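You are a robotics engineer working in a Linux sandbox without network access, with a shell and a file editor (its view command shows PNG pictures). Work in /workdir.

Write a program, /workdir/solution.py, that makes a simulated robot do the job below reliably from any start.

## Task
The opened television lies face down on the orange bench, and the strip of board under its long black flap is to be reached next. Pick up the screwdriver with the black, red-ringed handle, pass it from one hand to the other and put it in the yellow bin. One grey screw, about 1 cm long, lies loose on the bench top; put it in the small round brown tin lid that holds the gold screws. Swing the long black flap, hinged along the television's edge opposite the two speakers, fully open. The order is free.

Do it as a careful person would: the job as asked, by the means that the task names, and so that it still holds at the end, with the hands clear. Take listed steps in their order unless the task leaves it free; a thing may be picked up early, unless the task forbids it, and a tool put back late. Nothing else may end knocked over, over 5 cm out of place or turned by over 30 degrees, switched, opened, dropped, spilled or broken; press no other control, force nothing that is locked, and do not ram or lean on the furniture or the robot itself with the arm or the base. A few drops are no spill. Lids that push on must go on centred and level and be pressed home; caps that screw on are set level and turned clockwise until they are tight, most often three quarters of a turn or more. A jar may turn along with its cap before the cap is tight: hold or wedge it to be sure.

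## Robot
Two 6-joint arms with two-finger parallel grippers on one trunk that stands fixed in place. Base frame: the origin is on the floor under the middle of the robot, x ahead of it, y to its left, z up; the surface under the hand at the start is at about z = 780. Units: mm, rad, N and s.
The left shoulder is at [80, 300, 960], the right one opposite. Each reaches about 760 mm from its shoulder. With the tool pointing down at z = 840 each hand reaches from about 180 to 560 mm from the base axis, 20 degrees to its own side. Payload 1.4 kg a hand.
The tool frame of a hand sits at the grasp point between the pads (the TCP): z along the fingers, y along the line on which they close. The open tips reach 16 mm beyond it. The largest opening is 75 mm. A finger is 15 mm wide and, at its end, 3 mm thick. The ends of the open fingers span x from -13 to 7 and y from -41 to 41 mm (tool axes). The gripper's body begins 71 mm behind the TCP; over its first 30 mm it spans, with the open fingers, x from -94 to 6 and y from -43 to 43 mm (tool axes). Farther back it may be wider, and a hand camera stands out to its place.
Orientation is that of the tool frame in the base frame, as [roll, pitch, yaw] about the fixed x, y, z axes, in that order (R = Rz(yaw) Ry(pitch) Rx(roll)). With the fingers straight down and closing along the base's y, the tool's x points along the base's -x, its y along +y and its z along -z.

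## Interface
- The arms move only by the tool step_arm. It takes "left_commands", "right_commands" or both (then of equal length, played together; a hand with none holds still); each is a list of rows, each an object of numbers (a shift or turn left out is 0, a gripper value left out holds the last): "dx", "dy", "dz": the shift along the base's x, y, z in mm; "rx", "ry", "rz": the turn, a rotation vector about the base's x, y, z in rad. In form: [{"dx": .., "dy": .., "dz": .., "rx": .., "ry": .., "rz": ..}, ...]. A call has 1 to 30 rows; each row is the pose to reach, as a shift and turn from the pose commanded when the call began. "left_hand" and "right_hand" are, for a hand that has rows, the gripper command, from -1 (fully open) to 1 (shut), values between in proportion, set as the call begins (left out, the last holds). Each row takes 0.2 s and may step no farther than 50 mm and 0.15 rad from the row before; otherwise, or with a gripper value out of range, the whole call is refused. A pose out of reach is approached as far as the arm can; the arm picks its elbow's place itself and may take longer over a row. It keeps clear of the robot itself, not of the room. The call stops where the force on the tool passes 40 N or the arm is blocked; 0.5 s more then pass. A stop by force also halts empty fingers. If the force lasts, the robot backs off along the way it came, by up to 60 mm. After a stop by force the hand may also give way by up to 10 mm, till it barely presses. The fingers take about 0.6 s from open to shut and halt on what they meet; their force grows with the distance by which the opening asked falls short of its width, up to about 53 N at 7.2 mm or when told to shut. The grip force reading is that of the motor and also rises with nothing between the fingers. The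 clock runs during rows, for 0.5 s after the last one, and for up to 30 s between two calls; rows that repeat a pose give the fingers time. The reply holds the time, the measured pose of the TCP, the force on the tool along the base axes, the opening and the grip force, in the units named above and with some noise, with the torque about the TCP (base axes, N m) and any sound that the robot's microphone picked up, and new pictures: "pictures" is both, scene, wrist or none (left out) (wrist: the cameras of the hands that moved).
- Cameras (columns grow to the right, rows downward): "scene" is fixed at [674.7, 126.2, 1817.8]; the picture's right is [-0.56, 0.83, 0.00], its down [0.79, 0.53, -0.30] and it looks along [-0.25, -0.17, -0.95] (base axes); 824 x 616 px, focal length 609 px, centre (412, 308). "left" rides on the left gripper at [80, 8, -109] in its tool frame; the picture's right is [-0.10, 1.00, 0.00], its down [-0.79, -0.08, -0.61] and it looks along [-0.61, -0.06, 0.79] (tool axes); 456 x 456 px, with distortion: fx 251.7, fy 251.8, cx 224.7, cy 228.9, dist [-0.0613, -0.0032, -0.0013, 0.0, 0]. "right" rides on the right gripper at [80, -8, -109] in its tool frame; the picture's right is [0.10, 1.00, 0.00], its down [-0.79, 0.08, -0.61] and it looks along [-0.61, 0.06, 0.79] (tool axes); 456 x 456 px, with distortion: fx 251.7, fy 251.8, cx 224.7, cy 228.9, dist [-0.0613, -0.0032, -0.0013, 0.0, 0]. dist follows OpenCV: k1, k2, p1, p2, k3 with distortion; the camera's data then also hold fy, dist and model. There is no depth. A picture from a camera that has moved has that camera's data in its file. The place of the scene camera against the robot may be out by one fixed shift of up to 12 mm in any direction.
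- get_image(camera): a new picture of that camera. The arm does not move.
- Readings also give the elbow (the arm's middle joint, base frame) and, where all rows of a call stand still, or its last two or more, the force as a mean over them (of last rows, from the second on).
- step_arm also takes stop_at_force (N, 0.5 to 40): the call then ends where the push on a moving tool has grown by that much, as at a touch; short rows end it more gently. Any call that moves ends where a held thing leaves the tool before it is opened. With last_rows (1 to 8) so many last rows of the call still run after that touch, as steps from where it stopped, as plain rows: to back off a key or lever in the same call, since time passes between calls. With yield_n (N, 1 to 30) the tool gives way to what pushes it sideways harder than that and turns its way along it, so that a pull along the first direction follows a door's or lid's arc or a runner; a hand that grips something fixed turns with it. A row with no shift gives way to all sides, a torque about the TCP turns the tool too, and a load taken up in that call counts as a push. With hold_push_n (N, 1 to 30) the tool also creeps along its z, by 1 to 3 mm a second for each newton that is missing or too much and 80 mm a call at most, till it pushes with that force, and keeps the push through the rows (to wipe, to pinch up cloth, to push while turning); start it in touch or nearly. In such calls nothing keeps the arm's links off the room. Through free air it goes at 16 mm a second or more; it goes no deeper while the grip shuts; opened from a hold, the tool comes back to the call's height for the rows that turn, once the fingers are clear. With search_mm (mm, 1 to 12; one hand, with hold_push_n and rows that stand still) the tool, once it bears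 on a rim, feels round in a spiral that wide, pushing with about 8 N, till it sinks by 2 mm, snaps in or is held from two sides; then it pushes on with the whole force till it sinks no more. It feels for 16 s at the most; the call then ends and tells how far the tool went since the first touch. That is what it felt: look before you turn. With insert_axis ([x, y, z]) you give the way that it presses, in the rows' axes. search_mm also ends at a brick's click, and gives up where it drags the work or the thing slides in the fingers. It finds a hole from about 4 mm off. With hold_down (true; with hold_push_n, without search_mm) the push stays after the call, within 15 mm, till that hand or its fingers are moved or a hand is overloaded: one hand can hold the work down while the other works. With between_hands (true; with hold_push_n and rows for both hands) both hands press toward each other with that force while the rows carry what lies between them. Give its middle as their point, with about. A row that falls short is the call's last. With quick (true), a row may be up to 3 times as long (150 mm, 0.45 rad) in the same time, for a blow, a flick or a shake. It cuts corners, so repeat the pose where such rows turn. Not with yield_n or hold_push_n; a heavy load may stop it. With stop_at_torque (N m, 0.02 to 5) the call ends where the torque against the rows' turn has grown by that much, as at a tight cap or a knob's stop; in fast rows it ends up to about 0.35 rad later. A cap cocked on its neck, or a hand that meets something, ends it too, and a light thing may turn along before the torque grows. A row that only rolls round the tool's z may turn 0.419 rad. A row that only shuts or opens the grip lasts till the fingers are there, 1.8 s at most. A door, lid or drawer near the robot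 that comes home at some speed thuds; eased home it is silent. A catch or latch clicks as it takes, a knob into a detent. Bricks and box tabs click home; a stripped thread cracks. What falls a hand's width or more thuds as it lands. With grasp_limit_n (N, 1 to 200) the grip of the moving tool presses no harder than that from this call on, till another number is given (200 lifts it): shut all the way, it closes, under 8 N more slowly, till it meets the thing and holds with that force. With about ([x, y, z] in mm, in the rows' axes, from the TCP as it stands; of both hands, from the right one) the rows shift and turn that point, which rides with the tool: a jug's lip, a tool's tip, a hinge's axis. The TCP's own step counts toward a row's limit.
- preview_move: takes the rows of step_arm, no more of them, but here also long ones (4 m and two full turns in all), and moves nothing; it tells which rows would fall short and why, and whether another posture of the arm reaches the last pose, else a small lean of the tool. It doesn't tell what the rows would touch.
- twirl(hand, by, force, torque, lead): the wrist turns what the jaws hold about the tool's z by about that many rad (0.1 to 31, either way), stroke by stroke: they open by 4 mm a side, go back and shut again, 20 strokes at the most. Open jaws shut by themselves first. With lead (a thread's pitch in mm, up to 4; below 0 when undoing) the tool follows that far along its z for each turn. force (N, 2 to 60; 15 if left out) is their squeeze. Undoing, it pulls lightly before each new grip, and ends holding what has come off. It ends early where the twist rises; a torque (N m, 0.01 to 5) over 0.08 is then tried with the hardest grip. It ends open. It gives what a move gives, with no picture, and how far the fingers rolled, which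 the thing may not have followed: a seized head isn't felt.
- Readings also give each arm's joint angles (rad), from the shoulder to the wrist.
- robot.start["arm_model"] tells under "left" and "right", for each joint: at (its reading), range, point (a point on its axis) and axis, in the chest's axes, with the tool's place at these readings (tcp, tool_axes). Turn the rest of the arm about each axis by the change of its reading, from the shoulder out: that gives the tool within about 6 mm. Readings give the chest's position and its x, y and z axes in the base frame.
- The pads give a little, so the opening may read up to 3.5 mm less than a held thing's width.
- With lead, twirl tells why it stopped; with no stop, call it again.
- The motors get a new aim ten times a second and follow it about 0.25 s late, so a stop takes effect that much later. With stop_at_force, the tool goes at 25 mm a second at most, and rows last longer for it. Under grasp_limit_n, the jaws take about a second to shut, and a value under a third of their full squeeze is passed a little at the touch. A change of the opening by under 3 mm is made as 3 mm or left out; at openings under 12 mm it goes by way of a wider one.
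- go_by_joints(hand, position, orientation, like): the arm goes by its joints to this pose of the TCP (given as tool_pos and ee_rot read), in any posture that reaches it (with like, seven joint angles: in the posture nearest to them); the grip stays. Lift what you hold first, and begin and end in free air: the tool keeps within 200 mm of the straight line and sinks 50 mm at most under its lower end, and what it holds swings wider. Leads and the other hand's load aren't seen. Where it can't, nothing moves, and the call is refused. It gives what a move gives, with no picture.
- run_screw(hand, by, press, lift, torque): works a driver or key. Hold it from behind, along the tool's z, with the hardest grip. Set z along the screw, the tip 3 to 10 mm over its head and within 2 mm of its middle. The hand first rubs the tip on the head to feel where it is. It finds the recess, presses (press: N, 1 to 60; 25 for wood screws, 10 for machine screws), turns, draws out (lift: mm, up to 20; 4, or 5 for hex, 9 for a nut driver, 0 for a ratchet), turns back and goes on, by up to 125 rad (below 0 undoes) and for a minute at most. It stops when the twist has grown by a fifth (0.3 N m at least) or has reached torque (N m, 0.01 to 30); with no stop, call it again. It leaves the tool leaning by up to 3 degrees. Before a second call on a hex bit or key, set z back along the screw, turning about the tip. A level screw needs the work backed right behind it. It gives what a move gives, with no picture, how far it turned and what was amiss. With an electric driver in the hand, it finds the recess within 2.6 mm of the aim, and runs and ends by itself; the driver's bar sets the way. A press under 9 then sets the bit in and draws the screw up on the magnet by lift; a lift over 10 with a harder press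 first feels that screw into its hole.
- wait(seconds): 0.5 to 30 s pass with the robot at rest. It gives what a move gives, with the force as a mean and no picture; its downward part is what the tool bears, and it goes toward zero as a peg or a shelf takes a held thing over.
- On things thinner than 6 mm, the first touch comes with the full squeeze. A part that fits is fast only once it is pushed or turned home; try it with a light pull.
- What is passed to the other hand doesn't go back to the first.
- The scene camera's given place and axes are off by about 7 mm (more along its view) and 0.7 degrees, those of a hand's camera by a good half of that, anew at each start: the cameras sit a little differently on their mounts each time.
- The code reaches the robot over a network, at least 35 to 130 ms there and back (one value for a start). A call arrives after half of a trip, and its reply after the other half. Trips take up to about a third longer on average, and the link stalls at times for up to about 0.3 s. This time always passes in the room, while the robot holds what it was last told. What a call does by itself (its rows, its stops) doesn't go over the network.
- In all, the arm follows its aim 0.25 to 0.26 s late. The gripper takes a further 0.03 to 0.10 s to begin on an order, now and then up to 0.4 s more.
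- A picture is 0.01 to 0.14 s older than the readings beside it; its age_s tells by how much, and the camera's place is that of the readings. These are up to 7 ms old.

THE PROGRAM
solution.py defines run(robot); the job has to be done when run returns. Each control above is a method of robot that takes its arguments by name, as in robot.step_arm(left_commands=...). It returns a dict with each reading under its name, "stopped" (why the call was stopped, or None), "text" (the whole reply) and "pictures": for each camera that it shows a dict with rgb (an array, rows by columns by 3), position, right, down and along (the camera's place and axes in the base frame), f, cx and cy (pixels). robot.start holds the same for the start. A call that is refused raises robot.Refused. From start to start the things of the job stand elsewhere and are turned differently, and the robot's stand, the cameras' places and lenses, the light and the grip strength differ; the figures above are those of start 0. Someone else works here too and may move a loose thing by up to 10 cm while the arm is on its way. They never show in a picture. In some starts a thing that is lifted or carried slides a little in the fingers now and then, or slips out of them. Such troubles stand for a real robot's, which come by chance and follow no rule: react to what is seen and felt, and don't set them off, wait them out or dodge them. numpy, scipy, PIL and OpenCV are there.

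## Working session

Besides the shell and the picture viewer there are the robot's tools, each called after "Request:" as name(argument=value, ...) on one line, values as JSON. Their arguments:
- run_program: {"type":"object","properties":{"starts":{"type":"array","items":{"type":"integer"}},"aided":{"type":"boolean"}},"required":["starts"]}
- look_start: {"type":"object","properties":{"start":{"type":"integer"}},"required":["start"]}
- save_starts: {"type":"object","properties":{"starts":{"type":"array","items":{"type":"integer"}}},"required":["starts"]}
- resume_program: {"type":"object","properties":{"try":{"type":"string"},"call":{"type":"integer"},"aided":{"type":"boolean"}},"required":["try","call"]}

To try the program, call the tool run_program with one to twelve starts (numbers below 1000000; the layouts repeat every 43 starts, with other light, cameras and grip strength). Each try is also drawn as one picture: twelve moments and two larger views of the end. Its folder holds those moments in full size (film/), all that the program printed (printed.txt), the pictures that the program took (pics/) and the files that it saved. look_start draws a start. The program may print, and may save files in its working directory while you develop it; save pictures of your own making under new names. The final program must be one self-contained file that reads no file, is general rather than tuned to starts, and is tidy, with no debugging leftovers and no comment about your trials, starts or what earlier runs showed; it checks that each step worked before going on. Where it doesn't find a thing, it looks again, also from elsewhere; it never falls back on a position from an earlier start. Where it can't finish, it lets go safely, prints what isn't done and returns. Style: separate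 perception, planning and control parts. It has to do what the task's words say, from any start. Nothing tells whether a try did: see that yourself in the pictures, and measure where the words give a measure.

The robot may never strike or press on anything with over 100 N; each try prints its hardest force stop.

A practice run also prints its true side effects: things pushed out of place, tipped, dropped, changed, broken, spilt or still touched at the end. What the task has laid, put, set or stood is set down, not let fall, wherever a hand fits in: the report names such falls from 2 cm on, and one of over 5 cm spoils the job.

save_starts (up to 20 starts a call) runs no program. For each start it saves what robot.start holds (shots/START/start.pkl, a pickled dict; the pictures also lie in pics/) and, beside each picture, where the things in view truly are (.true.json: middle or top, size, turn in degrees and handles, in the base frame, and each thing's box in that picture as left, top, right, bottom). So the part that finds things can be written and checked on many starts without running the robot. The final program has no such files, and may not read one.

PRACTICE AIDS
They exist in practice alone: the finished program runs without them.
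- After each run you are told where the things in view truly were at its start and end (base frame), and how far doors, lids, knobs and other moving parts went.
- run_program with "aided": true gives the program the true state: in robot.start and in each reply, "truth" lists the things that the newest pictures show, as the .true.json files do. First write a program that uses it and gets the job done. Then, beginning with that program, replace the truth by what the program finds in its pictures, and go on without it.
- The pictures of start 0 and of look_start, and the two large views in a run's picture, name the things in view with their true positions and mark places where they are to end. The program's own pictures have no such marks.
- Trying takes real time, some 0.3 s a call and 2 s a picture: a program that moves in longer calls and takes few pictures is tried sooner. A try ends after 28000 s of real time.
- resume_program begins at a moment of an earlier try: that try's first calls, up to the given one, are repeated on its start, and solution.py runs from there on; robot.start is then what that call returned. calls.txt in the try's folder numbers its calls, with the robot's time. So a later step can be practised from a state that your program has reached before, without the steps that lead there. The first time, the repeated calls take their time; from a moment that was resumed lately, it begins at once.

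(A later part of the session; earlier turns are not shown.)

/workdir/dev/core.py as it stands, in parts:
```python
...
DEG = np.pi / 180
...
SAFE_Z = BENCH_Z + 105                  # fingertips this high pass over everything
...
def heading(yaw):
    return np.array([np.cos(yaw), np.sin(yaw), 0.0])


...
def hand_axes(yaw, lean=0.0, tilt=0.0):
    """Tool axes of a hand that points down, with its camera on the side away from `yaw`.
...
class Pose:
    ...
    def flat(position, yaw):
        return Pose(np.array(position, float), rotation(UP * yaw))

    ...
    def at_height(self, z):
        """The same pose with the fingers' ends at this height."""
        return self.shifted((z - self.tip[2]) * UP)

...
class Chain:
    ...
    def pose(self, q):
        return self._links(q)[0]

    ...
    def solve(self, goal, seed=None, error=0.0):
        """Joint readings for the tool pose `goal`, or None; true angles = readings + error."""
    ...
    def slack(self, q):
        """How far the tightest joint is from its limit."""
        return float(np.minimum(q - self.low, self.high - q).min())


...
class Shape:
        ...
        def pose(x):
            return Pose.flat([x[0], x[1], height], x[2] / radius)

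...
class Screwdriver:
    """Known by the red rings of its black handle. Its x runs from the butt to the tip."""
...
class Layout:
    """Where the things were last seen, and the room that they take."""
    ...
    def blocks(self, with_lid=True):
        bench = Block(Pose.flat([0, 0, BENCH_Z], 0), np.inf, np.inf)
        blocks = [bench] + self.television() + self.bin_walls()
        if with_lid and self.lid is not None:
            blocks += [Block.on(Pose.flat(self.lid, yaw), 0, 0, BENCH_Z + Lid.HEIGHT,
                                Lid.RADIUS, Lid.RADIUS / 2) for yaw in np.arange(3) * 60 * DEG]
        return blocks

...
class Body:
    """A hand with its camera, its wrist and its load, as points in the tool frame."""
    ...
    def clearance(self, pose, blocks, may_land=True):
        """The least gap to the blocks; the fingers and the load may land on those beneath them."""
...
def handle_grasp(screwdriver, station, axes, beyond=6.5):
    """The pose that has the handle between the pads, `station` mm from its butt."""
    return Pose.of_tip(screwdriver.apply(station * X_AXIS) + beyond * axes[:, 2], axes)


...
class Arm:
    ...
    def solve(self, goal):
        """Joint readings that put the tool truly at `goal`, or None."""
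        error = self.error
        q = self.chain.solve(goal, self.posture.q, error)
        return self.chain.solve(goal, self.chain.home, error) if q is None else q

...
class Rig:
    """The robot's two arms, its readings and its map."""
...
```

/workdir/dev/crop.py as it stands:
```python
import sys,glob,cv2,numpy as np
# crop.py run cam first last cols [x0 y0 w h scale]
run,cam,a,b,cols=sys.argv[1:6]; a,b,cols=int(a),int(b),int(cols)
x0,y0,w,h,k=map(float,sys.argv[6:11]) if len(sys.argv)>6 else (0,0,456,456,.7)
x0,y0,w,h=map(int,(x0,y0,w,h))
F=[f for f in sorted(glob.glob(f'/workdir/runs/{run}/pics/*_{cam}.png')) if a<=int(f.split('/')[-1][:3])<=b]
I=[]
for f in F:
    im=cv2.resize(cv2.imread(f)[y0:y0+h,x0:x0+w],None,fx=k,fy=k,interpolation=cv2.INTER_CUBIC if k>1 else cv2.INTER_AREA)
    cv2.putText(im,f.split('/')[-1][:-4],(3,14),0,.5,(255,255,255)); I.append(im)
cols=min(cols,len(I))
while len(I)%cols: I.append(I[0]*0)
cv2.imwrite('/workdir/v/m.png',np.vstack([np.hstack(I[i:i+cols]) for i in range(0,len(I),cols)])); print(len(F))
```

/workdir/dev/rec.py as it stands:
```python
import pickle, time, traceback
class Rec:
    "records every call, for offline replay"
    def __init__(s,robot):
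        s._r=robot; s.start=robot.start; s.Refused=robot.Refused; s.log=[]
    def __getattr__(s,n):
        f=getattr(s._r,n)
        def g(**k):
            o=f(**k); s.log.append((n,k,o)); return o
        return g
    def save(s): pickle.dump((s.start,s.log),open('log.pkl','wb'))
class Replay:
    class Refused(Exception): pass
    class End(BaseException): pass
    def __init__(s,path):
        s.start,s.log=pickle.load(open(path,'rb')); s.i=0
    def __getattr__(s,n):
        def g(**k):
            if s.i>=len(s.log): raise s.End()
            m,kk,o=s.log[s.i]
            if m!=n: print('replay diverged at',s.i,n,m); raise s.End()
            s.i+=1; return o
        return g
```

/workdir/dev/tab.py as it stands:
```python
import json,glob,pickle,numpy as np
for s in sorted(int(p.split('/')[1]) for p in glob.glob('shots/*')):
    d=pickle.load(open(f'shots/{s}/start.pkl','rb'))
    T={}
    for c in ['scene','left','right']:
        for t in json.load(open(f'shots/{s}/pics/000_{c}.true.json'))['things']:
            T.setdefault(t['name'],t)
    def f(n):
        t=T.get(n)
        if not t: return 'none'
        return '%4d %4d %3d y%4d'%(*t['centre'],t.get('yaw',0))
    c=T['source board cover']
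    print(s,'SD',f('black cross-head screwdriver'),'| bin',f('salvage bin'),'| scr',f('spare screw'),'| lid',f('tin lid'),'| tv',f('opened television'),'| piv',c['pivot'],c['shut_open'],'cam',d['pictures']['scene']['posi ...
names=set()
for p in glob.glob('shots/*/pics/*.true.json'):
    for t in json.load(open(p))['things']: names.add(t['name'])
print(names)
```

View /workdir/runs/015_start1/film.png

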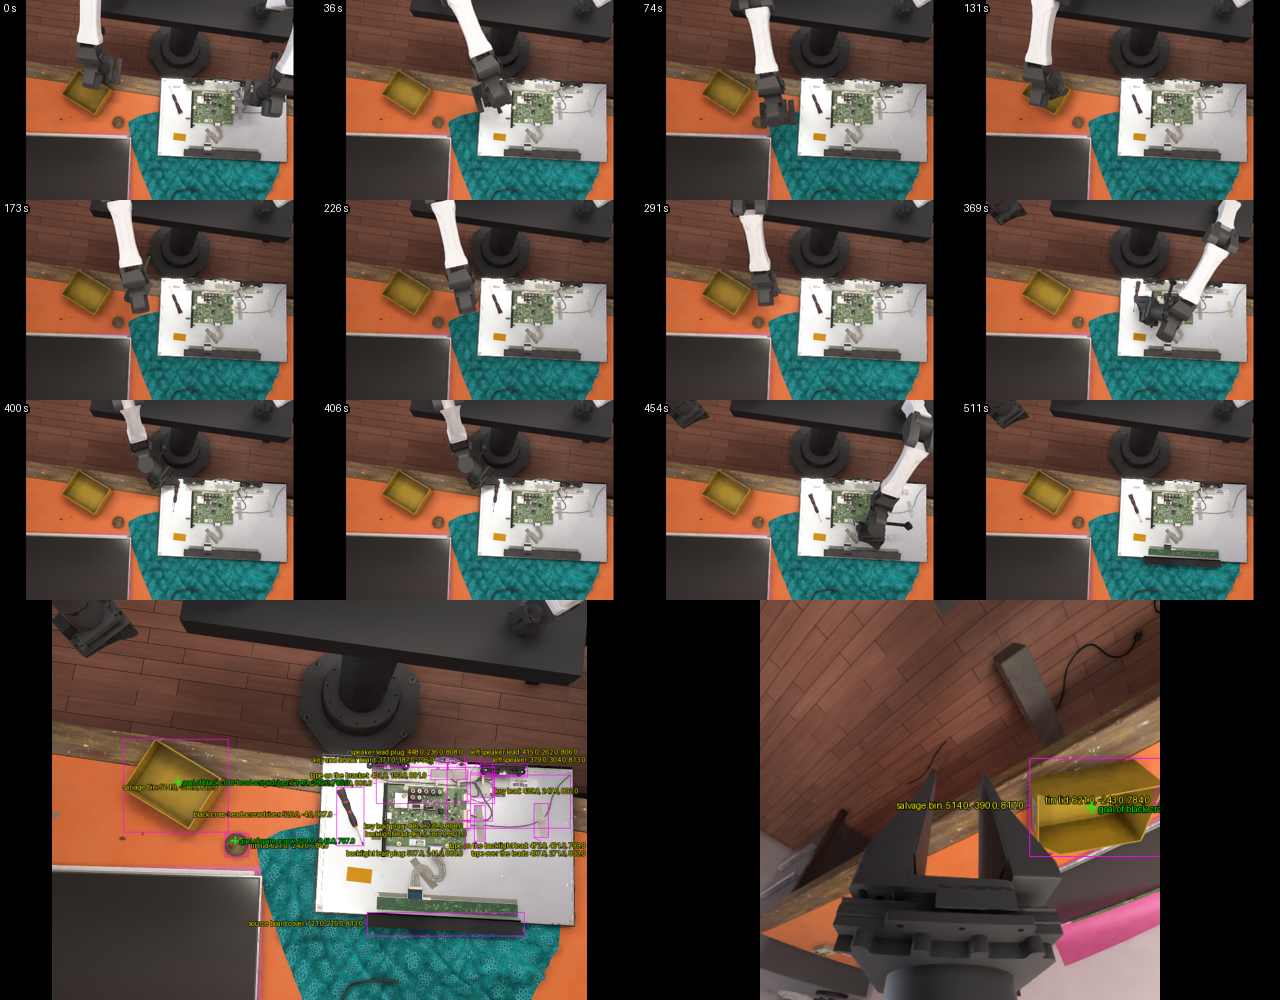

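```bash
cd /workdir && cat src/b_camera.py; ls runs/015_start1/pics/*.png | sed 's/.*\///' | tr '\n' ' '
```

```text
# =================================================================================================
# Perception: cameras and the map
# =================================================================================================

@dataclass(frozen=True)
class Area:
    """A raster over the base frame's x (rows) and y (columns)."""
    x0: float
    x1: float
    y0: float
    y1: float
    step: float

    @staticmethod
    def around(point, reach, step):
        return Area(point[0] - reach, point[0] + reach, point[1] - reach, point[1] + reach, step)

    def points(self, z):
        x, y = np.meshgrid(np.arange(self.x0, self.x1, self.step),
                           np.arange(self.y0, self.y1, self.step), indexing="ij")
        return np.stack([x, y, np.full_like(x, z)], -1)

    def holds(self, points):
        x, y = points[..., 0], points[..., 1]
        return (x > self.x0) & (x < self.x1) & (y > self.y0) & (y < self.y1)

    def point(self, row, column, z):
        return np.stack(np.broadcast_arrays(self.x0 + row * self.step,
                                            self.y0 + column * self.step, z), -1).astype(float)


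WORKSPACE = Area(230, 830, -660, 640, 1.0)


class View:
    """One picture with its lens and the best known pose of its camera."""

    def __init__(self, camera, picture):
        self.camera = camera
        self.rgb = np.ascontiguousarray(picture["rgb"], dtype=np.uint8)
        axes = np.array([picture["right"], picture["down"], picture["along"]]).T
        self.pose = Pose(np.array(picture["position"], float),
                         Rotation.from_matrix(axes).as_matrix())
        self.focal = np.array([picture["f"], picture.get("fy", picture["f"])], float)
        self.centre = np.array([picture["cx"], picture["cy"]], float)
        self.distortion = np.array(picture.get("dist", np.zeros(5)), float)
        self.free = np.ones(self.rgb.shape[:2], np.uint8)       # 0 where the own hand is seen
        self.colours = Colours(self.rgb)
        yellow = cv2.morphologyEx(np.uint8(self.colours.yellow > 0.5), cv2.MORPH_OPEN, disc(2))
        self.yellow_patches = cv2.dilate(yellow, disc(2))

    def from_tool(self):
        """This hand camera's view with the tool frame in place of the base frame."""
        view = copy(self)
        view.pose = self.tool.inverse() @ self.pose
        return view

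    def project(self, points):
        """Pixels of base-frame points; those far outside the field of view land off the picture."""
        local = self.pose.local(points)
        depth = np.maximum(local[..., 2], 1e-3)
        x, y = local[..., 0] / depth, local[..., 1] / depth
        k1, k2, p1, p2, k3 = self.distortion
        r2 = np.minimum(x * x + y * y, 2.5)
        gain = 1 + r2 * (k1 + r2 * (k2 + r2 * k3))
        bent = np.stack([x * gain + 2 * p1 * x * y + p2 * (r2 + 2 * x * x),
                         y * gain + 2 * p2 * x * y + p1 * (r2 + 2 * y * y)], -1)
        return np.clip(bent * self.focal + self.centre, -1e4, 1e4)

    def slopes(self, pixels):
        """x/z and y/z, in the camera's axes, of the rays through these pixels."""
        lens = np.array([[self.focal[0], 0, self.centre[0]], [0, self.focal[1], self.centre[1]],
                         [0, 0, 1]])
        pixels = np.asarray(pixels, float).reshape(-1, 1, 2)
        return cv2.undistortPoints(pixels, lens, self.distortion).reshape(-1, 2)

    def rays(self, pixels):
        slopes = self.slopes(pixels)
        return np.c_[slopes, np.ones(len(slopes))] @ self.pose.R.T

    def on_plane(self, pixels, z):
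        rays = self.rays(pixels)
        return self.pose.p + rays * ((z - self.pose.p[2]) / rays[:, 2])[:, None]

    def sample(self, image, points, outside=0.0):
        """Values of `image`, which lies over this picture, at a 2-D array of base-frame points."""
        pixels = self.project(points).astype(np.float32)
        return cv2.remap(image, pixels, None, cv2.INTER_LINEAR, borderValue=(outside,) * 4)

    def pixel_size(self, points):
        return np.linalg.norm(np.asarray(points) - self.pose.p, axis=-1) / self.focal[0]

    def outline(self, pieces, margin=0):
        """Mask of the pixels that convex pieces (corners in the base frame) cover."""
        mask = np.zeros(self.rgb.shape[:2], np.uint8)
        for corners in pieces:
            a, b = np.triu_indices(len(corners), 1)
            between = [corners[a] + share * (corners[b] - corners[a]) for share in (0.33, 0.67)]
            points = np.vstack([corners] + between)
            points = points[self.pose.local(points)[:, 2] > 10]
            if len(points) > 2:
                cv2.fillConvexPoly(mask, cv2.convexHull(self.project(points).astype(np.int32)), 1)
        return cv2.dilate(mask, disc(margin)) if margin else mask


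def disc(radius):
    return cv2.getStructuringElement(cv2.MORPH_ELLIPSE, (2 * int(radius) + 1,) * 2)


def blurred(image, sigma):
    return cv2.GaussianBlur(image, (0, 0), sigma)


def ramp(value, low, high):
    return np.clip((value - low) / (high - low), 0, 1)


def band(value, low, high, soft):
    return ramp(value, low - soft, low + soft) * ramp(-value, -high - soft, -high + soft)


class Colours:
    """For each pixel of a picture, how alike it is (0 to 1) to the colours of the scene."""

    def __init__(self, rgb):
        self.rgb = blurred(rgb.astype(np.float32) / 255, 0.7)
        hue, self.saturation, self.value = cv2.split(cv2.cvtColor(self.rgb, cv2.COLOR_RGB2HSV))
        self.hue = (hue + 180) % 360 - 180
        self.light = max(float(np.percentile(self.value, 90)), 0.3)

    @property
    def orange(self):
        return band(self.hue, 9, 28, 2) * ramp(self.saturation, 0.5, 0.6)

    @property
    def wood(self):
        return band(self.hue, 15, 50, 3) * band(self.saturation, 0.17, 0.57, 0.03)

    @property
    def bench(self):
        """Paint or wood, in light or shade."""
        return band(self.hue, 3, 60, 3) * ramp(self.saturation, 0.08, 0.16)

    @property
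    def yellow(self):
        return band(self.hue, 26, 65, 3) * ramp(self.saturation * self.hue / 60, 0.26, 0.36)

    @property
    def teal(self):
        return ramp(abs(self.hue), 150, 165) * ramp(self.saturation, 0.35, 0.55)

    @property
    def red(self):
        red, green, blue = cv2.split(self.rgb / self.light)
        return ramp(red - green - 2.5 * np.maximum(green - blue, 0), 0.04, 0.3)


class Outline:
    """Measures how well the outline of a convex body lies on an edge in a picture."""

    SAMPLES = 96

    def __init__(self, view, likeness, free, width):
        self.view, self.width = view, width
        self.image = blurred(np.dstack([likeness, free]).astype(np.float32), 0.7 * width)

    def steps(self, corners):
        """Along the outline: the rise of the likeness on the way in, and whether that is seen."""
        hull = cv2.convexHull(self.view.project(corners).astype(np.float32))[:, 0]
        sides = np.roll(hull, -1, 0) - hull
        lengths = np.linalg.norm(sides, axis=1) + 1e-6
        ends = np.cumsum(lengths)
        stations = (np.arange(self.SAMPLES) + 0.5) / self.SAMPLES * ends[-1]
        k = np.searchsorted(ends, stations)
        along = sides[k] / lengths[k, None]
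        points = hull[k] + along * (stations - ends[k] + lengths[k])[:, None]
        inward = along[:, ::-1] * [-self.width, self.width]
        inside, outside = cv2.remap(self.image, np.float32([points + inward, points - inward]), None,
                                    cv2.INTER_LINEAR)
        return inside[:, 0] - outside[:, 0], ramp(np.minimum(inside[:, 1], outside[:, 1]), 0.6, 1)

    def contrast(self, corners):
        rise, seen = self.steps(corners)
        return float(np.mean(rise * seen))


def climb(score, start, stride):
    """The arguments at the peak of `score` next to `start`, and the peak's height."""
    simplex = np.vstack([start, start + stride * np.eye(len(start))])
    best = optimize.minimize(lambda x: -score(x), start, method="Nelder-Mead",
                             options=dict(initial_simplex=simplex, xatol=stride / 25, fatol=1))
    return best.x, -best.fun


def measure_mount(views, mount):
    """The camera's pose in the tool frame, from the open fingers' dark ends in its pictures."""
    lens = copy(views[0])
    darkness = np.max([view.rgb.max(2) for view in views], 0) / -100
    tips = [finger_piece(FINGER_END, side, FULL_OPENING) for side in (-1, 1)]

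    def changed(change):
        return Pose(mount.p + change[:3], mount.R @ rotation(UP * change[3] / 40))

    def score(change):
        lens.pose = changed(change)
        return sum(map(outline.contrast, tips)) - 1e-4 * change @ change

    change = np.zeros(4)
    for width in (6, 3, 1.5):
        outline = Outline(lens, darkness, np.ones_like(darkness), width)
        change, _ = climb(score, change, width / 2)
    return changed(change)


def bench_front(view):
    """A point on the bench's front edge: a bare strip of wood lies before the orange paint."""
    area, strip_width = Area(200, 560, -600, -40, 2.0), 72
    share = view.sample(view.colours.orange, area.points(BENCH_Z)).mean(1)
    row = ndimage.gaussian_filter1d(share, 3, order=1).argmax()
    return area.point(row, 150, BENCH_Z) - strip_width * X_AXIS


@dataclass(frozen=True)
class Posture:
    """An arm's joint readings, and the history that decides where in its play each joint is."""
    q: np.ndarray
    flank: np.ndarray = field(default_factory=lambda: np.zeros(6))
    travel: np.ndarray = field(default_factory=lambda: np.zeros(6))

    def moved_to(self, q):
        change = q - self.q
        return Posture(q, np.clip(self.flank + change / 0.005, -1, 1), self.travel + abs(change))


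class Features:
    """Key points of a view, found in the picture as it looks from straight above."""

    HEIGHT = BENCH_Z + 5
    HAND_RANGE = 430

    def __init__(self, view):
        area = WORKSPACE
        if view.camera != "scene":
            x, y = view.pose.p[:2]
            reach = self.HAND_RANGE
            area = Area(max(area.x0, x - reach), min(area.x1, x + reach),
                        max(area.y0, y - reach), min(area.y1, y + reach), 0.8)
        plane = area.points(self.HEIGHT)
        usable = view.sample(view.free & ~view.yellow_patches, plane)
        if view.camera != "scene":
            usable[np.linalg.norm(plane - view.pose.p, axis=-1) > self.HAND_RANGE] = 0
        left, top, width, height = cv2.boundingRect(usable)
        self.places, self.descriptors = np.zeros((0, 3)), np.zeros((0, 128), np.float32)
        if min(width, height) > 30:
            window = np.s_[top:top + height, left:left + width]
            grey = view.sample(cv2.cvtColor(view.rgb, cv2.COLOR_RGB2GRAY), plane[window])
            mask = cv2.erode(usable[window], disc(6), borderValue=0)
            keys, found = cv2.SIFT_create(2500, contrastThreshold=0.012).detectAndCompute(grey, mask)
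            if keys:
                columns, rows = np.array([key.pt for key in keys]).T - 0.25
                self.places = area.point(rows + top, columns + left, self.HEIGHT)
                self.descriptors = np.sqrt(found / found.sum(1, keepdims=True))
        self.landmarks = np.full(len(self.places), -1)
        self.slopes, self.on_bench = np.zeros((0, 2)), np.zeros(0, bool)
        if len(self.places):
            self.slopes = view.slopes(view.project(self.places))
            share = blurred(view.colours.orange + view.colours.wood, 7)
            self.on_bench = view.sample(share, self.places[None])[0] > 0.8

    def matches(self, other, gate, front):
        """Index pairs of alike points, behind x = `front`, on one of up to two common planes."""
        if min(len(self.places), len(other.places)) < 12:
            return np.zeros((0, 2), int)
        mine, theirs = self.places[:, :2], other.places[:, :2]
        likeness = self.descriptors @ other.descriptors.T
        for axis in (0, 1):
            likeness[abs(mine[:, None, axis] - theirs[None, :, axis]) > gate] = 0
        likeness[:, theirs[:, 0] < front] = 0
        i, j = np.arange(len(mine)), likeness.argmax(1)
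        pairs = np.c_[i, j][(likeness.argmax(0)[j] == i) & (likeness[i, j] > 0.88)]
        kept = [pairs[:0]]
        for _ in range(2):
            if len(pairs) < 12:
                break
            warp, inliers = cv2.findHomography(mine[pairs[:, 0]], theirs[pairs[:, 1]],
                                               cv2.RANSAC, 2.5)
            if warp is None or inliers.sum() < 12:
                break
            inliers = inliers.ravel() > 0
            kept.append(pairs[inliers])
            pairs = pairs[~inliers]
        return np.vstack(kept)


class Map:
    """Landmarks and camera poses, adjusted together.

    Each view has six unknowns: the errors of its arm's joint readings, or the shift and turn of
    the scene camera. Their prior ties the views of one arm together, so that the same model also
    predicts the error for postures from which no picture was taken.
    """

    OFFSET = np.array([0.7, 0.6, 0.7, 2.5, 2.5, 3.5]) * DEG      # fixed for a run
    PLAY = np.array([0.15, 0.2, 0.2, 0.2, 0.4, 0.2]) * DEG       # follows the last motion
    DRIFT = np.array([0.12, 0.15, 0.15, 0.2, 0.3, 0.2]) * DEG    # wanders as the joint travels
    DRIFT_TRAVEL = 0.15
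    JITTER = 0.04 * DEG
    SCENE_ERROR = np.array([10, 10, 14, 0.7 * DEG, 0.7 * DEG, 0.7 * DEG])
    PIXEL_NOISE = 0.5
    PAIRS_PER_VIEW = 5
    MATCHES_PER_PAIR = 90

    def __init__(self, chains):
        self.chains = chains
        self.mounts, self.calibrated = {}, set()
        self.views = []
        self.landmarks = np.zeros((0, 3))
        self.on_bench = np.zeros(0, bool)
        self.random = np.random.default_rng(0)

    def _covariance(self, a, b):
        """For each joint, the covariance of its reading errors at two lists of postures."""
        flank_a, flank_b = (np.array([p.flank for p in ps]).T for ps in (a, b))
        travel_a, travel_b = (np.array([p.travel for p in ps]).T for ps in (a, b))
        apart = abs(travel_a[:, :, None] - travel_b[:, None])
        offset, play, drift = (s[:, None, None] ** 2 for s in (self.OFFSET, self.PLAY, self.DRIFT))
        return (offset + play * flank_a[:, :, None] * flank_b[:, None]
                + drift * np.exp(-apart / self.DRIFT_TRAVEL))

    def _information(self, views):
        postures = [view.posture for view in views]
        return np.linalg.inv(self._covariance(postures, postures)
                             + self.JITTER ** 2 * np.eye(len(views)))

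    def views_of(self, camera):
        return [view for view in self.views if view.camera == camera]

    def joint_error(self, side, posture):
        """True minus read joint angles that are to be expected in this posture."""
        views = self.views_of(side)
        if not views:
            return np.zeros(6)
        link = self._covariance([posture], [view.posture for view in views])[:, 0]
        errors = np.array([view.error for view in views]).T
        return np.einsum("jn,jnm,jm->j", link, self._information(views), errors)

    def _place(self, view):
        """Sets the view's pose from its error; returns how the pose changes with the error."""
        if view.camera == "scene":
            view.pose = Pose(view.given.p + view.error[:3], rotation(view.error[3:]) @ view.given.R)
            return np.eye(6)
        chain, q = self.chains[view.camera], view.posture.q + view.error
        view.tool = chain.pose(q)
        view.pose = view.tool @ self.mounts[view.camera]
        return chain.jacobian(q, view.pose.p)

    def add_scene(self, view):
        """The scene camera is fixed: only its first picture enters the map."""
        known = self.views_of("scene")
        if known:
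            view.pose = known[0].pose
        else:
            view.given, view.error = view.pose, np.zeros(6)
            self._front = view.pose.local(bench_front(view))
            self._register(view)
        return view

    @property
    def front(self):
        """The x of the bench's front edge."""
        return self.views_of("scene")[0].pose.apply(self._front)[0]

    def add_hand(self, view, posture, pieces, register=True):
        """Places a hand camera's picture; `pieces` are the hand and its load, in the tool frame."""
        view.posture, view.pieces = posture, pieces
        view.error = self.joint_error(view.camera, posture)
        self._place(view)
        self._mask(view)
        if register:
            self._register(view)
        return view

    def _mask(self, view):
        margin = 2 if view.camera in self.calibrated else 15
        view.free = 1 - view.outline([view.tool.apply(piece) for piece in view.pieces], margin)

    def calibrate(self, side):
        """Corrects a hand camera's mount from the pictures so far, all with the hand open."""
        self.mounts[side] = measure_mount(self.views_of(side), self.mounts[side])
        self.calibrated.add(side)
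        self.adjust()
        for view in self.views_of(side):
            self._place(view)
            self._mask(view)

    def _register(self, view):
        view.features = new = Features(view)
        gate = 35 if len(self.views_of(view.camera)) > 1 else 70
        for other in self._neighbours(view):
            old = other.features
            pairs = self.random.permutation(new.matches(old, gate, self.front + 8))
            pairs = pairs[new.landmarks[pairs[:, 0]] < 0]
            order = np.argsort(-1 * (old.landmarks[pairs[:, 1]] >= 0) - old.on_bench[pairs[:, 1]],
                               kind="stable")
            mine, theirs = pairs[order][:self.MATCHES_PER_PAIR].T
            fresh = theirs[old.landmarks[theirs] < 0]
            old.landmarks[fresh] = len(self.landmarks) + np.arange(len(fresh))
            self.landmarks = np.vstack([self.landmarks, old.places[fresh]])
            self.on_bench = np.r_[self.on_bench, old.on_bench[fresh]]
            new.landmarks[mine] = old.landmarks[theirs]
        self.views.append(view)
        self.adjust()

    def _neighbours(self, view):
        """Earlier views that show much the same, the scene camera's among them."""
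        places = view.features.places
        if not len(places):
            return []
        hands = [other for other in self.views
                 if other.camera != "scene" and len(other.features.places)]
        tree = cKDTree(places)
        shared = [np.isfinite(tree.query(other.features.places, distance_upper_bound=12)[0]).sum()
                  / (150 + np.linalg.norm(other.pose.p - view.pose.p)) for other in hands]
        best = [hands[k] for k in np.argsort(shared)[::-1][:self.PAIRS_PER_VIEW]]
        return self.views_of("scene") + best

    def adjust(self):
        """Robust Gauss-Newton over all view errors and landmarks."""
        if not len(self.landmarks):
            return
        seen = [view.features.landmarks >= 0 for view in self.views]
        owner = np.concatenate([np.full(s.sum(), k) for k, s in enumerate(seen)])
        mark = np.concatenate([v.features.landmarks[s] for v, s in zip(self.views, seen)])
        slopes = np.vstack([v.features.slopes[s] for v, s in zip(self.views, seen)])
        prior = self._prior()
        for tolerance in (30, 8, 3, 1.5, 1.5):
            self._step(owner, mark, slopes, prior, np.where(owner == len(seen) - 1, tolerance,
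                                                            min(tolerance, 3)))
        for view in self.views:
            self._place(view)
            known = view.features.landmarks >= 0
            rays = np.c_[view.features.slopes, np.ones(len(known))] @ view.pose.R.T
            reach = (Features.HEIGHT - view.pose.p[2]) / rays[:, 2]
            view.features.places = view.pose.p + rays * reach[:, None]

    def _prior(self):
        prior = np.zeros((len(self.views), 6, len(self.views), 6))
        for camera in {view.camera for view in self.views}:
            index = [k for k, view in enumerate(self.views) if view.camera == camera]
            blocks = (self.SCENE_ERROR[:, None, None] ** -2.0 if camera == "scene"
                      else self._information(self.views_of(camera)))
            for joint, block in enumerate(blocks):
                prior[:, joint, :, joint][np.ix_(index, index)] = block
        return prior.reshape(6 * len(self.views), -1)

    def _step(self, owner, mark, slopes, prior, tolerance):
        motion = np.array([self._place(view) for view in self.views])[owner]
        axes = np.array([view.pose.R for view in self.views])[owner]
        scale = np.array([view.focal[0] for view in self.views])[owner] / self.PIXEL_NOISE
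        arm = self.landmarks[mark] - np.array([view.pose.p for view in self.views])[owner]
        local = np.einsum("ni,nij->nj", arm, axes)
        depth = np.maximum(local[:, 2:], 20)
        miss = (local[:, :2] / depth - slopes) * scale[:, None]
        weight = 1 / np.sqrt(1 + (miss ** 2).sum(1) / tolerance ** 2)
        by_point = (axes[:, :, :2] - axes[:, :, 2:] * (local[:, :2] / depth)[:, None]).swapaxes(1, 2)
        by_point = by_point * (scale * weight / depth[:, 0])[:, None, None]
        by_view = np.concatenate([-by_point, np.cross(by_point, arm[:, None])], 2) @ motion
        miss = (miss * weight[:, None]).ravel()

        rows, count = np.arange(len(mark) + 1), len(self.landmarks)
        A = sparse.bsr_array((by_view, owner, rows), shape=(len(miss), len(prior))).tocsr()
        B = sparse.bsr_array((by_point, mark, rows), shape=(len(miss), 3 * count)).tocsr()
        height = self.landmarks[:, 2] - np.where(self.on_bench, BENCH_Z, BENCH_Z + 15)
        stiffness = np.where(self.on_bench, 1 / (0.3 ** 2 + height ** 2 / 4), 1 / 150 ** 2)
        blocks = np.zeros((count, 3, 3)) + 1e-6 * np.eye(3)
        np.add.at(blocks, mark, by_point.swapaxes(1, 2) @ by_point)
        blocks[:, 2, 2] += stiffness
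        pull = B.T @ miss + np.outer(stiffness * height, UP).ravel()
        inverse = sparse.bsr_array((np.linalg.inv(blocks), np.arange(count), np.arange(count + 1)))
        coupling = A.T @ B
        reduced = coupling @ inverse.tocsr()
        errors = np.concatenate([view.error for view in self.views])
        step = -np.linalg.solve((A.T @ A - reduced @ coupling.T).toarray() + prior,
                                A.T @ miss + prior @ errors - reduced @ pull)
        self.landmarks = self.landmarks - (inverse @ (pull + coupling.T @ step)).reshape(-1, 3)
        for view, change in zip(self.views, step.reshape(-1, 6)):
            view.error = view.error + change
000_left.png 000_right.png 000_scene.png 006_scene.png 008_left.png 011_left.png 013_left.png 016_left.png 021_right.png 023_right.png 026_right.png 028_right.png 033_right.png 035_right.png 038_right.png 040_right.png 043_right.png 045_right.png 048_right.png 050_right.png 051_scene.png 054_right.png 056_right.png 059_right.png 061_right.png 062_scene.png 066_scene.png 068_right.png 072_right.png 074_right.png 076_right.png 079_right.png 081_right.png 083_right.png 086_right.png 088_right.png 089_scene.png 091_right.png 095_right.png 097_right.png 100_right.png 101_scene.png 103_right.png 106_right.png 108_right.png 110_right.png 113_right.png 115_right.png 117_right.png 120_right.png 121_scene.png 123_right.png 126_right.png 128_right.png 130_right.png 131_scene.png 133_right.png 136_right.png 138_right.png 140_right.png 142_right.png 145_right.png 147_right.png 149_right.png 150_scene.png 152_right.png 154_right.png 157_right.png 159_right.png 160_scene.png 163_scene.png 165_right.png 167_right.png 174_right.png 178_scene.png 180_scene.png 181_right.png 183_right.png 190_right.png 193_right.png 197_scene.png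 199_left.png 202_left.png 205_left.png 213_left.png 218_left.png 222_right.png 224_right.png 226_right.png 233_right.png 234_scene.png 235_right.png 236_scene.png 237_right.png 238_scene.png 239_right.png 240_scene.png 241_right.png 242_scene.png 243_right.png 244_scene.png 245_right.png 246_scene.png 247_right.png 248_scene.png 263_scene.png 265_left.png 267_left.png 271_left.png 281_left.png 287_left.png 317_left.png 
```

```bash
cd /workdir && python3 dev/crop.py 015_start1 left 199 218 5 0 0 456 456 0.6 && cp v/m.png v/a.png && python3 dev/crop.py 015_start1 right 222 235 5 0 0 456 456 0.6 && python3 -c "
import cv2,numpy as np
a,b=cv2.imread('v/a.png'),cv2.imread('v/m.png'); cv2.imwrite('v/m.png',np.vstack([a,b]))"; python3 dev/tab.py | head -40
```

```text
5
5
0 SD  387   86 807 y-150 | bin  442 -310 817 y 153 | scr  450  -56 784 y-144 | lid  368 -142 784 y -66 | tv  440  303 801 y -85 | piv [604.0, 316.0, 804.0] [0.0, 130.0] cam [ 674.7  126.2 1817.8] 608.6
1 SD  487  -14 807 y-150 | bin  514 -390 817 y -22 | scr  426 -234 784 y-177 | lid  621 -243 784 y  77 | tv none | piv [704.0, 216.0, 804.0] [0.0, 130.0] cam [ 634.7  -63.6 1837.7] 747.8
2 SD  437   36 807 y-150 | bin  486 -417 817 y  24 | scr  471 -111 784 y-147 | lid  534 -254 784 y  63 | tv none | piv [654.0, 266.0, 804.0] [0.0, 130.0] cam [ 591.6 -340.1 1851.9] 556.2
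3 SD  437   36 807 y-150 | bin  448 -426 817 y 112 | scr  432 -267 784 y -75 | lid  572 -217 784 y  88 | tv none | piv [654.0, 266.0, 804.0] [0.0, 130.0] cam [ 451.6   13.2 2236. ] 682.5
4 SD  437   36 807 y-150 | bin  462 -365 817 y -94 | scr  458  -90 784 y -83 | lid  475 -253 784 y -98 | tv none | piv [654.0, 266.0, 804.0] [0.0, 130.0] cam [  35.9  173.3 2118.6] 846.2
5 SD  387  -14 807 y-150 | bin  408 -446 817 y  38 | scr  399 -139 784 y -49 | lid  412 -237 784 y -71 | tv none | piv [604.0, 216.0, 804.0] [0.0, 130.0] cam [ 616.3 -188.5 1846. ] 672.5
6 SD  437   36 807 y-150 | bin  450 -320 817 y   0 | scr none | lid  561 -331 784 y -14 | tv none | piv [654.0, 266.0, 804.0] [0.0, 130.0] cam [ 441.6  225.6 1804.5] 593.9
7 SD  437   36 807 y-150 | bin  484 -406 817 y  47 | scr  425 -215 784 y  38 | lid  504 -230 784 y 176 | tv none | piv [654.0, 266.0, 804.0] [0.0, 130.0] cam [ 384.  -156.8 1885.6] 665.5
8 SD  437  -14 807 y-150 | bin  448 -408 817 y  21 | scr  396 -166 784 y-113 | lid  433 -243 784 y  77 | tv none | piv [654.0, 216.0, 804.0] [0.0, 130.0] cam [ 603.7  -27.2 1836.1] 662.0
9 SD  487   86 807 y-150 | bin  454 -296 817 y   0 | scr none | lid  582 -147 784 y -90 | tv none | piv [704.0, 316.0, 804.0] [0.0, 130.0] cam [ 194.1  -70.9 1838.7] 846.2
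10 SD  437   86 807 y-150 | bin  459 -364 817 y  -4 | scr  366  -76 784 y-145 | lid  567 -151 784 y 169 | tv none | piv [654.0, 316.0, 804.0] [0.0, 130.0] cam [ 609.2 -154.5 1872.4] 663.1
11 SD  487   86 807 y-150 | bin  474 -310 817 y 154 | scr  417  -76 784 y 178 | lid  554 -142 784 y  -5 | tv none | piv [704.0, 316.0, 804.0] [0.0, 130.0] cam [ 256.    81.6 1853.9] 667.4
12 SD  387   36 807 y-150 | bin  458 -436 817 y-162 | scr  457 -116 784 y 174 | lid  376 -191 784 y  11 | tv  440  253 801 y -85 | piv [604.0, 266.0, 804.0] [0.0, 130.0] cam [ 250.4 -165.4 1902.4] 641.7
13 SD  437   36 807 y-150 | bin  481 -331 817 y  37 | scr none | lid  465 -179 784 y-179 | tv none | piv [654.0, 266.0, 804.0] [0.0, 130.0] cam [ 350.4 -380.7 2171.2] 801.2
14 SD  437   36 807 y-150 | bin  499 -361 817 y 119 | scr  403  -87 784 y 160 | lid  566 -218 784 y 119 | tv none | piv [654.0, 266.0, 804.0] [0.0, 130.0] cam [ 318.3 -259.1 1845.5] 713.7
15 SD  437  -14 807 y-150 | bin  454 -444 817 y-100 | scr  442 -317 784 y  -9 | lid  575 -244 784 y   0 | tv none | piv [654.0, 216.0, 804.0] [0.0, 130.0] cam [ 540.5 -382.  2177.2] 745.1
16 SD  437   86 807 y-150 | bin  518 -364 817 y-169 | scr none | lid  558 -208 784 y-172 | tv none | piv [654.0, 316.0, 804.0] [0.0, 130.0] cam [ 497.3 -314.6 1858.6] 550.4
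17 SD  437   86 807 y-150 | bin  491 -349 817 y-166 | scr  370  -96 784 y  56 | lid  575 -175 784 y -76 | tv none | piv [654.0, 316.0, 804.0] [0.0, 130.0] cam [ 320.9 -372.4 1826.3] 557.7
18 SD  437  -14 807 y-150 | bin  440 -447 817 y 174 | scr  425 -122 784 y -41 | lid  494 -282 784 y  -9 | tv none | piv [654.0, 216.0, 804.0] [0.0, 130.0] cam [ 721.1 -123.  2183.3] 846.2
19 SD  437   86 807 y-150 | bin  515 -335 817 y  11 | scr  470  -34 784 y-177 | lid  570 -156 784 y  86 | tv none | piv [654.0, 316.0, 804.0] [0.0, 130.0] cam [ 355.9 -468.4 2158.8] 769.6
20 SD  437   86 807 y-150 | bin  500 -402 817 y-103 | scr none | lid  557 -198 784 y  71 | tv none | piv [654.0, 316.0, 804.0] [0.0, 130.0] cam [ 667.  -110.4 1874.8] 636.7
21 SD  487   86 807 y-150 | bin  478 -306 817 y  21 | scr  531  -48 784 y  35 | lid  613 -219 784 y  95 | tv none | piv [704.0, 316.0, 804.0] [0.0, 130.0] cam [ 472.3  177.6 1858.3] 737.7
22 SD  437   36 807 y-150 | bin  534 -353 817 y 176 | scr  417 -146 784 y 167 | lid  459 -182 784 y  90 | tv none | piv [654.0, 266.0, 804.0] [0.0, 130.0] cam [ 290.7 -310.3 2185.7] 846.2
23 SD  487   86 807 y-150 | bin  539 -382 817 y-168 | scr  452  -14 784 y -68 | lid  585 -135 784 y  18 | tv none | piv [704.0, 316.0, 804.0] [0.0, 130.0] cam [ 518.4 -302.  1874.6] 544.0
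24 SD  437   86 807 y-150 | bin  437 -390 817 y-166 | scr  370 -103 784 y -77 | lid  557 -139 784 y 117 | tv none | piv [654.0, 316.0, 804.0] [0.0, 130.0] cam [ 258.3 -359.3 1853.6] 508.7
25 SD  387   86 807 y-150 | bin  410 -233 817 y   5 | scr none | lid  524 -200 784 y 173 | tv  440  303 801 y -85 | piv [604.0, 316.0, 804.0] [0.0, 130.0] cam [ 320.5  -35.6 1838.2] 512.5
26 SD  387   36 807 y-150 | bin  374 -426 817 y  -9 | scr  435 -108 784 y-148 | lid  463 -282 784 y 120 | tv  440  253 801 y -85 | piv [604.0, 266.0, 804.0] [0.0, 130.0] cam [ 652.2  -95.7 1857.1] 666.8
27 SD  487   36 807 y-150 | bin  560 -352 817 y  24 | scr  493  -90 784 y 169 | lid  493 -181 784 y -11 | tv none | piv [704.0, 266.0, 804.0] [0.0, 130.0] cam [ 277.6 -302.3 1824.1] 685.7
28 SD  437   36 807 y-150 | bin  450 -320 817 y   0 | scr  411 -117 784 y -46 | lid  561 -282 784 y -74 | tv none | piv [654.0, 266.0, 804.0] [0.0, 130.0] cam [ 790.3 -472.5 1655.5] 652.6
29 SD  437   36 807 y-150 | bin  490 -388 817 y  84 | scr  393 -140 784 y -30 | lid  469 -245 784 y 156 | tv none | piv [654.0, 266.0, 804.0] [0.0, 130.0] cam [ 609.5 -189.1 1845.1] 565.9
{'tape over the leads', 'left speaker', 'source board cover', 'left speaker lead', 'tape on the backlight lead', 'key and sensor board', 'black cross-head screwdriver', 'opened television', 'salvage bin', 'backlight lead plug', 'key lead plug', 'tape on the bracket', 'right speaker lead', 'backlight lead', 'board screw', 'spare screw', 'key lead', 'television bezel', 'tin lid', 'main board', 'speaker lead plug'}
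```

View /workdir/v/m.png

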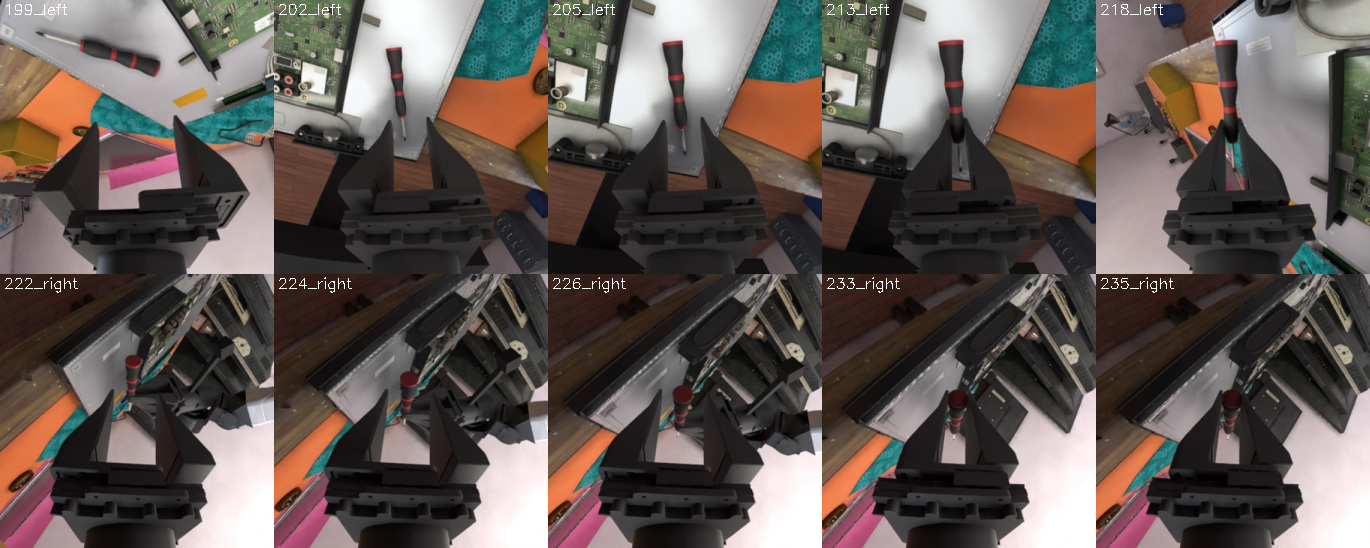

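```bash
cd /workdir && cat dev/d8.py | head -60; cat > dev/d10.py <<'E'
import sys; sys.path.insert(0,'/workdir/dev')
from core import *
from rec import Replay
np.set_printoptions(precision=2,suppress=True,linewidth=170,legacy='1.25')
r=Replay('/workdir/runs/015_start1/log.pkl'); rig=Rig(r)
arm=rig.left
L=Layout(); L.flap=Pose.flat([712,225.7,804],5*DEG)
sd=Screwdriver.pose([553,28.4,809],heading(-149*DEG))
body=Body(34)
for station in (16,):
  for lean in range(-10,41,10):
    row=[]
    for tilt in range(-40,11,10):
        axes=hand_axes(31*DEG,lean*DEG,tilt*DEG)
        g=handle_grasp(sd,station,axes,6.5-abs(tilt)/5)
        q=arm.solve(g); q2=arm.solve(g.at_height(SAFE_Z))
        f=lambda q:'  --- ---' if q is None else f'{q[2]:5.2f}/{arm.chain.slack(q):.2f}'
        row.append(f'{body.clearance(g,L.blocks()):5.1f} {f(q)} {f(q2)}')
    print(lean,' | '.join(row))
E
python3 dev/d10.py
```

```text
import sys; sys.path.insert(0,'/workdir/dev')
from core import *
np.set_printoptions(precision=1,suppress=True,linewidth=170)
sd=Screwdriver.pose([0,0,0],[-1,0,0])
for tilt in (50,60):
  for ll in (0,10,20):
    L=handle_grasp(sd,16,hand_axes(0,ll*DEG,-tilt*DEG)); t=cKDTree(L.apply(Body(30).points)); out=[]
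    for rl in (0,10,15,20,25,30,40):
        R=handle_grasp(sd,72,hand_axes(0,rl*DEG,tilt*DEG),9); P=Body(40).points; d=t.query(R.apply(P))[0]
        out.append(f'{rl}:{d.min():.0f}@{P[d.argmin()].round().astype(int)}')
    print(tilt,ll,*out)
lay=Layout(); lay.bin=Pose.flat([450,-350,780],0)
for rl in (0,10,15,20,25,30,40):
    R=handle_grasp(sd,72,hand_axes(0,rl*DEG,0),9); held=R.inverse()@sd
    b=Body(28,[held.apply(p) for p in Screwdriver.PIECES])
    print(rl,[round(b.clearance(holding_level(held,64.5,lay.bin.apply([s,0,12.5]),hand_axes(0)),lay.bin_walls()),1) for s in (-12,-6,0,6,12)], round(b.lowest(R.R),1))
lay=Layout(); lay.flap=Pose.flat([654,266,804],5*DEG); sd=Screwdriver.pose([493,68,809],heading(-150*DEG))
for op in (30,38):
  for lean in (0,10,20):
    print(op,lean,[round(Body(op).clearance(handle_grasp(sd,16,hand_axes(30*DEG,lean*DEG,t*DEG),6.5-abs(t)/5),lay.blocks()),1) for t in (-20,-10,0,10,20)])
-10 -14.6  1.19/0.74  1.07/0.62 |  -8.9  0.88/0.43  0.64/0.19 |  -3.8   --- ---   --- --- |  -0.0   --- ---   --- --- |   3.5   --- ---   --- --- |   8.1   --- ---   --- ---
0  -8.4  1.45/1.00  1.34/0.89 |  -4.7  1.20/0.75  1.03/0.58 |  -1.7  0.83/0.38   --- --- |   2.4   --- ---   --- --- |   7.0   --- ---   --- --- |  13.7   --- ---   --- ---
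10  -7.8  1.63/0.94  1.53/0.94 |  -2.3  1.41/0.96  1.26/0.81 |   2.6  1.11/0.66  0.89/0.44 |   7.4  0.63/0.18   --- --- |  11.5   --- ---   --- --- |  17.9   --- ---   --- ---
20  -4.5  1.77/0.88  1.68/0.88 |   1.4  1.56/0.92  1.43/0.92 |   5.5  1.30/0.85  1.12/0.67 |  10.6  0.94/0.49  0.62/0.17 |  15.4   --- ---   --- --- |  21.2   --- ---   --- ---
30  -4.6  1.87/0.84  1.79/0.84 |   2.9  1.68/0.87  1.56/0.87 |   8.4  1.44/0.90  1.28/0.83 |  14.0  1.13/0.68  0.91/0.46 |  18.0  0.66/0.21   --- --- |  23.4   --- ---   --- ---
40  -5.5  1.93/0.80  1.86/0.80 |  -4.3  1.75/0.85  1.65/0.85 |  11.3  1.54/0.88  1.41/0.88 |  16.3  1.27/0.82  1.10/0.65 |  20.6  0.91/0.46  0.61/0.16 |  21.4   --- ---   --- ---
```

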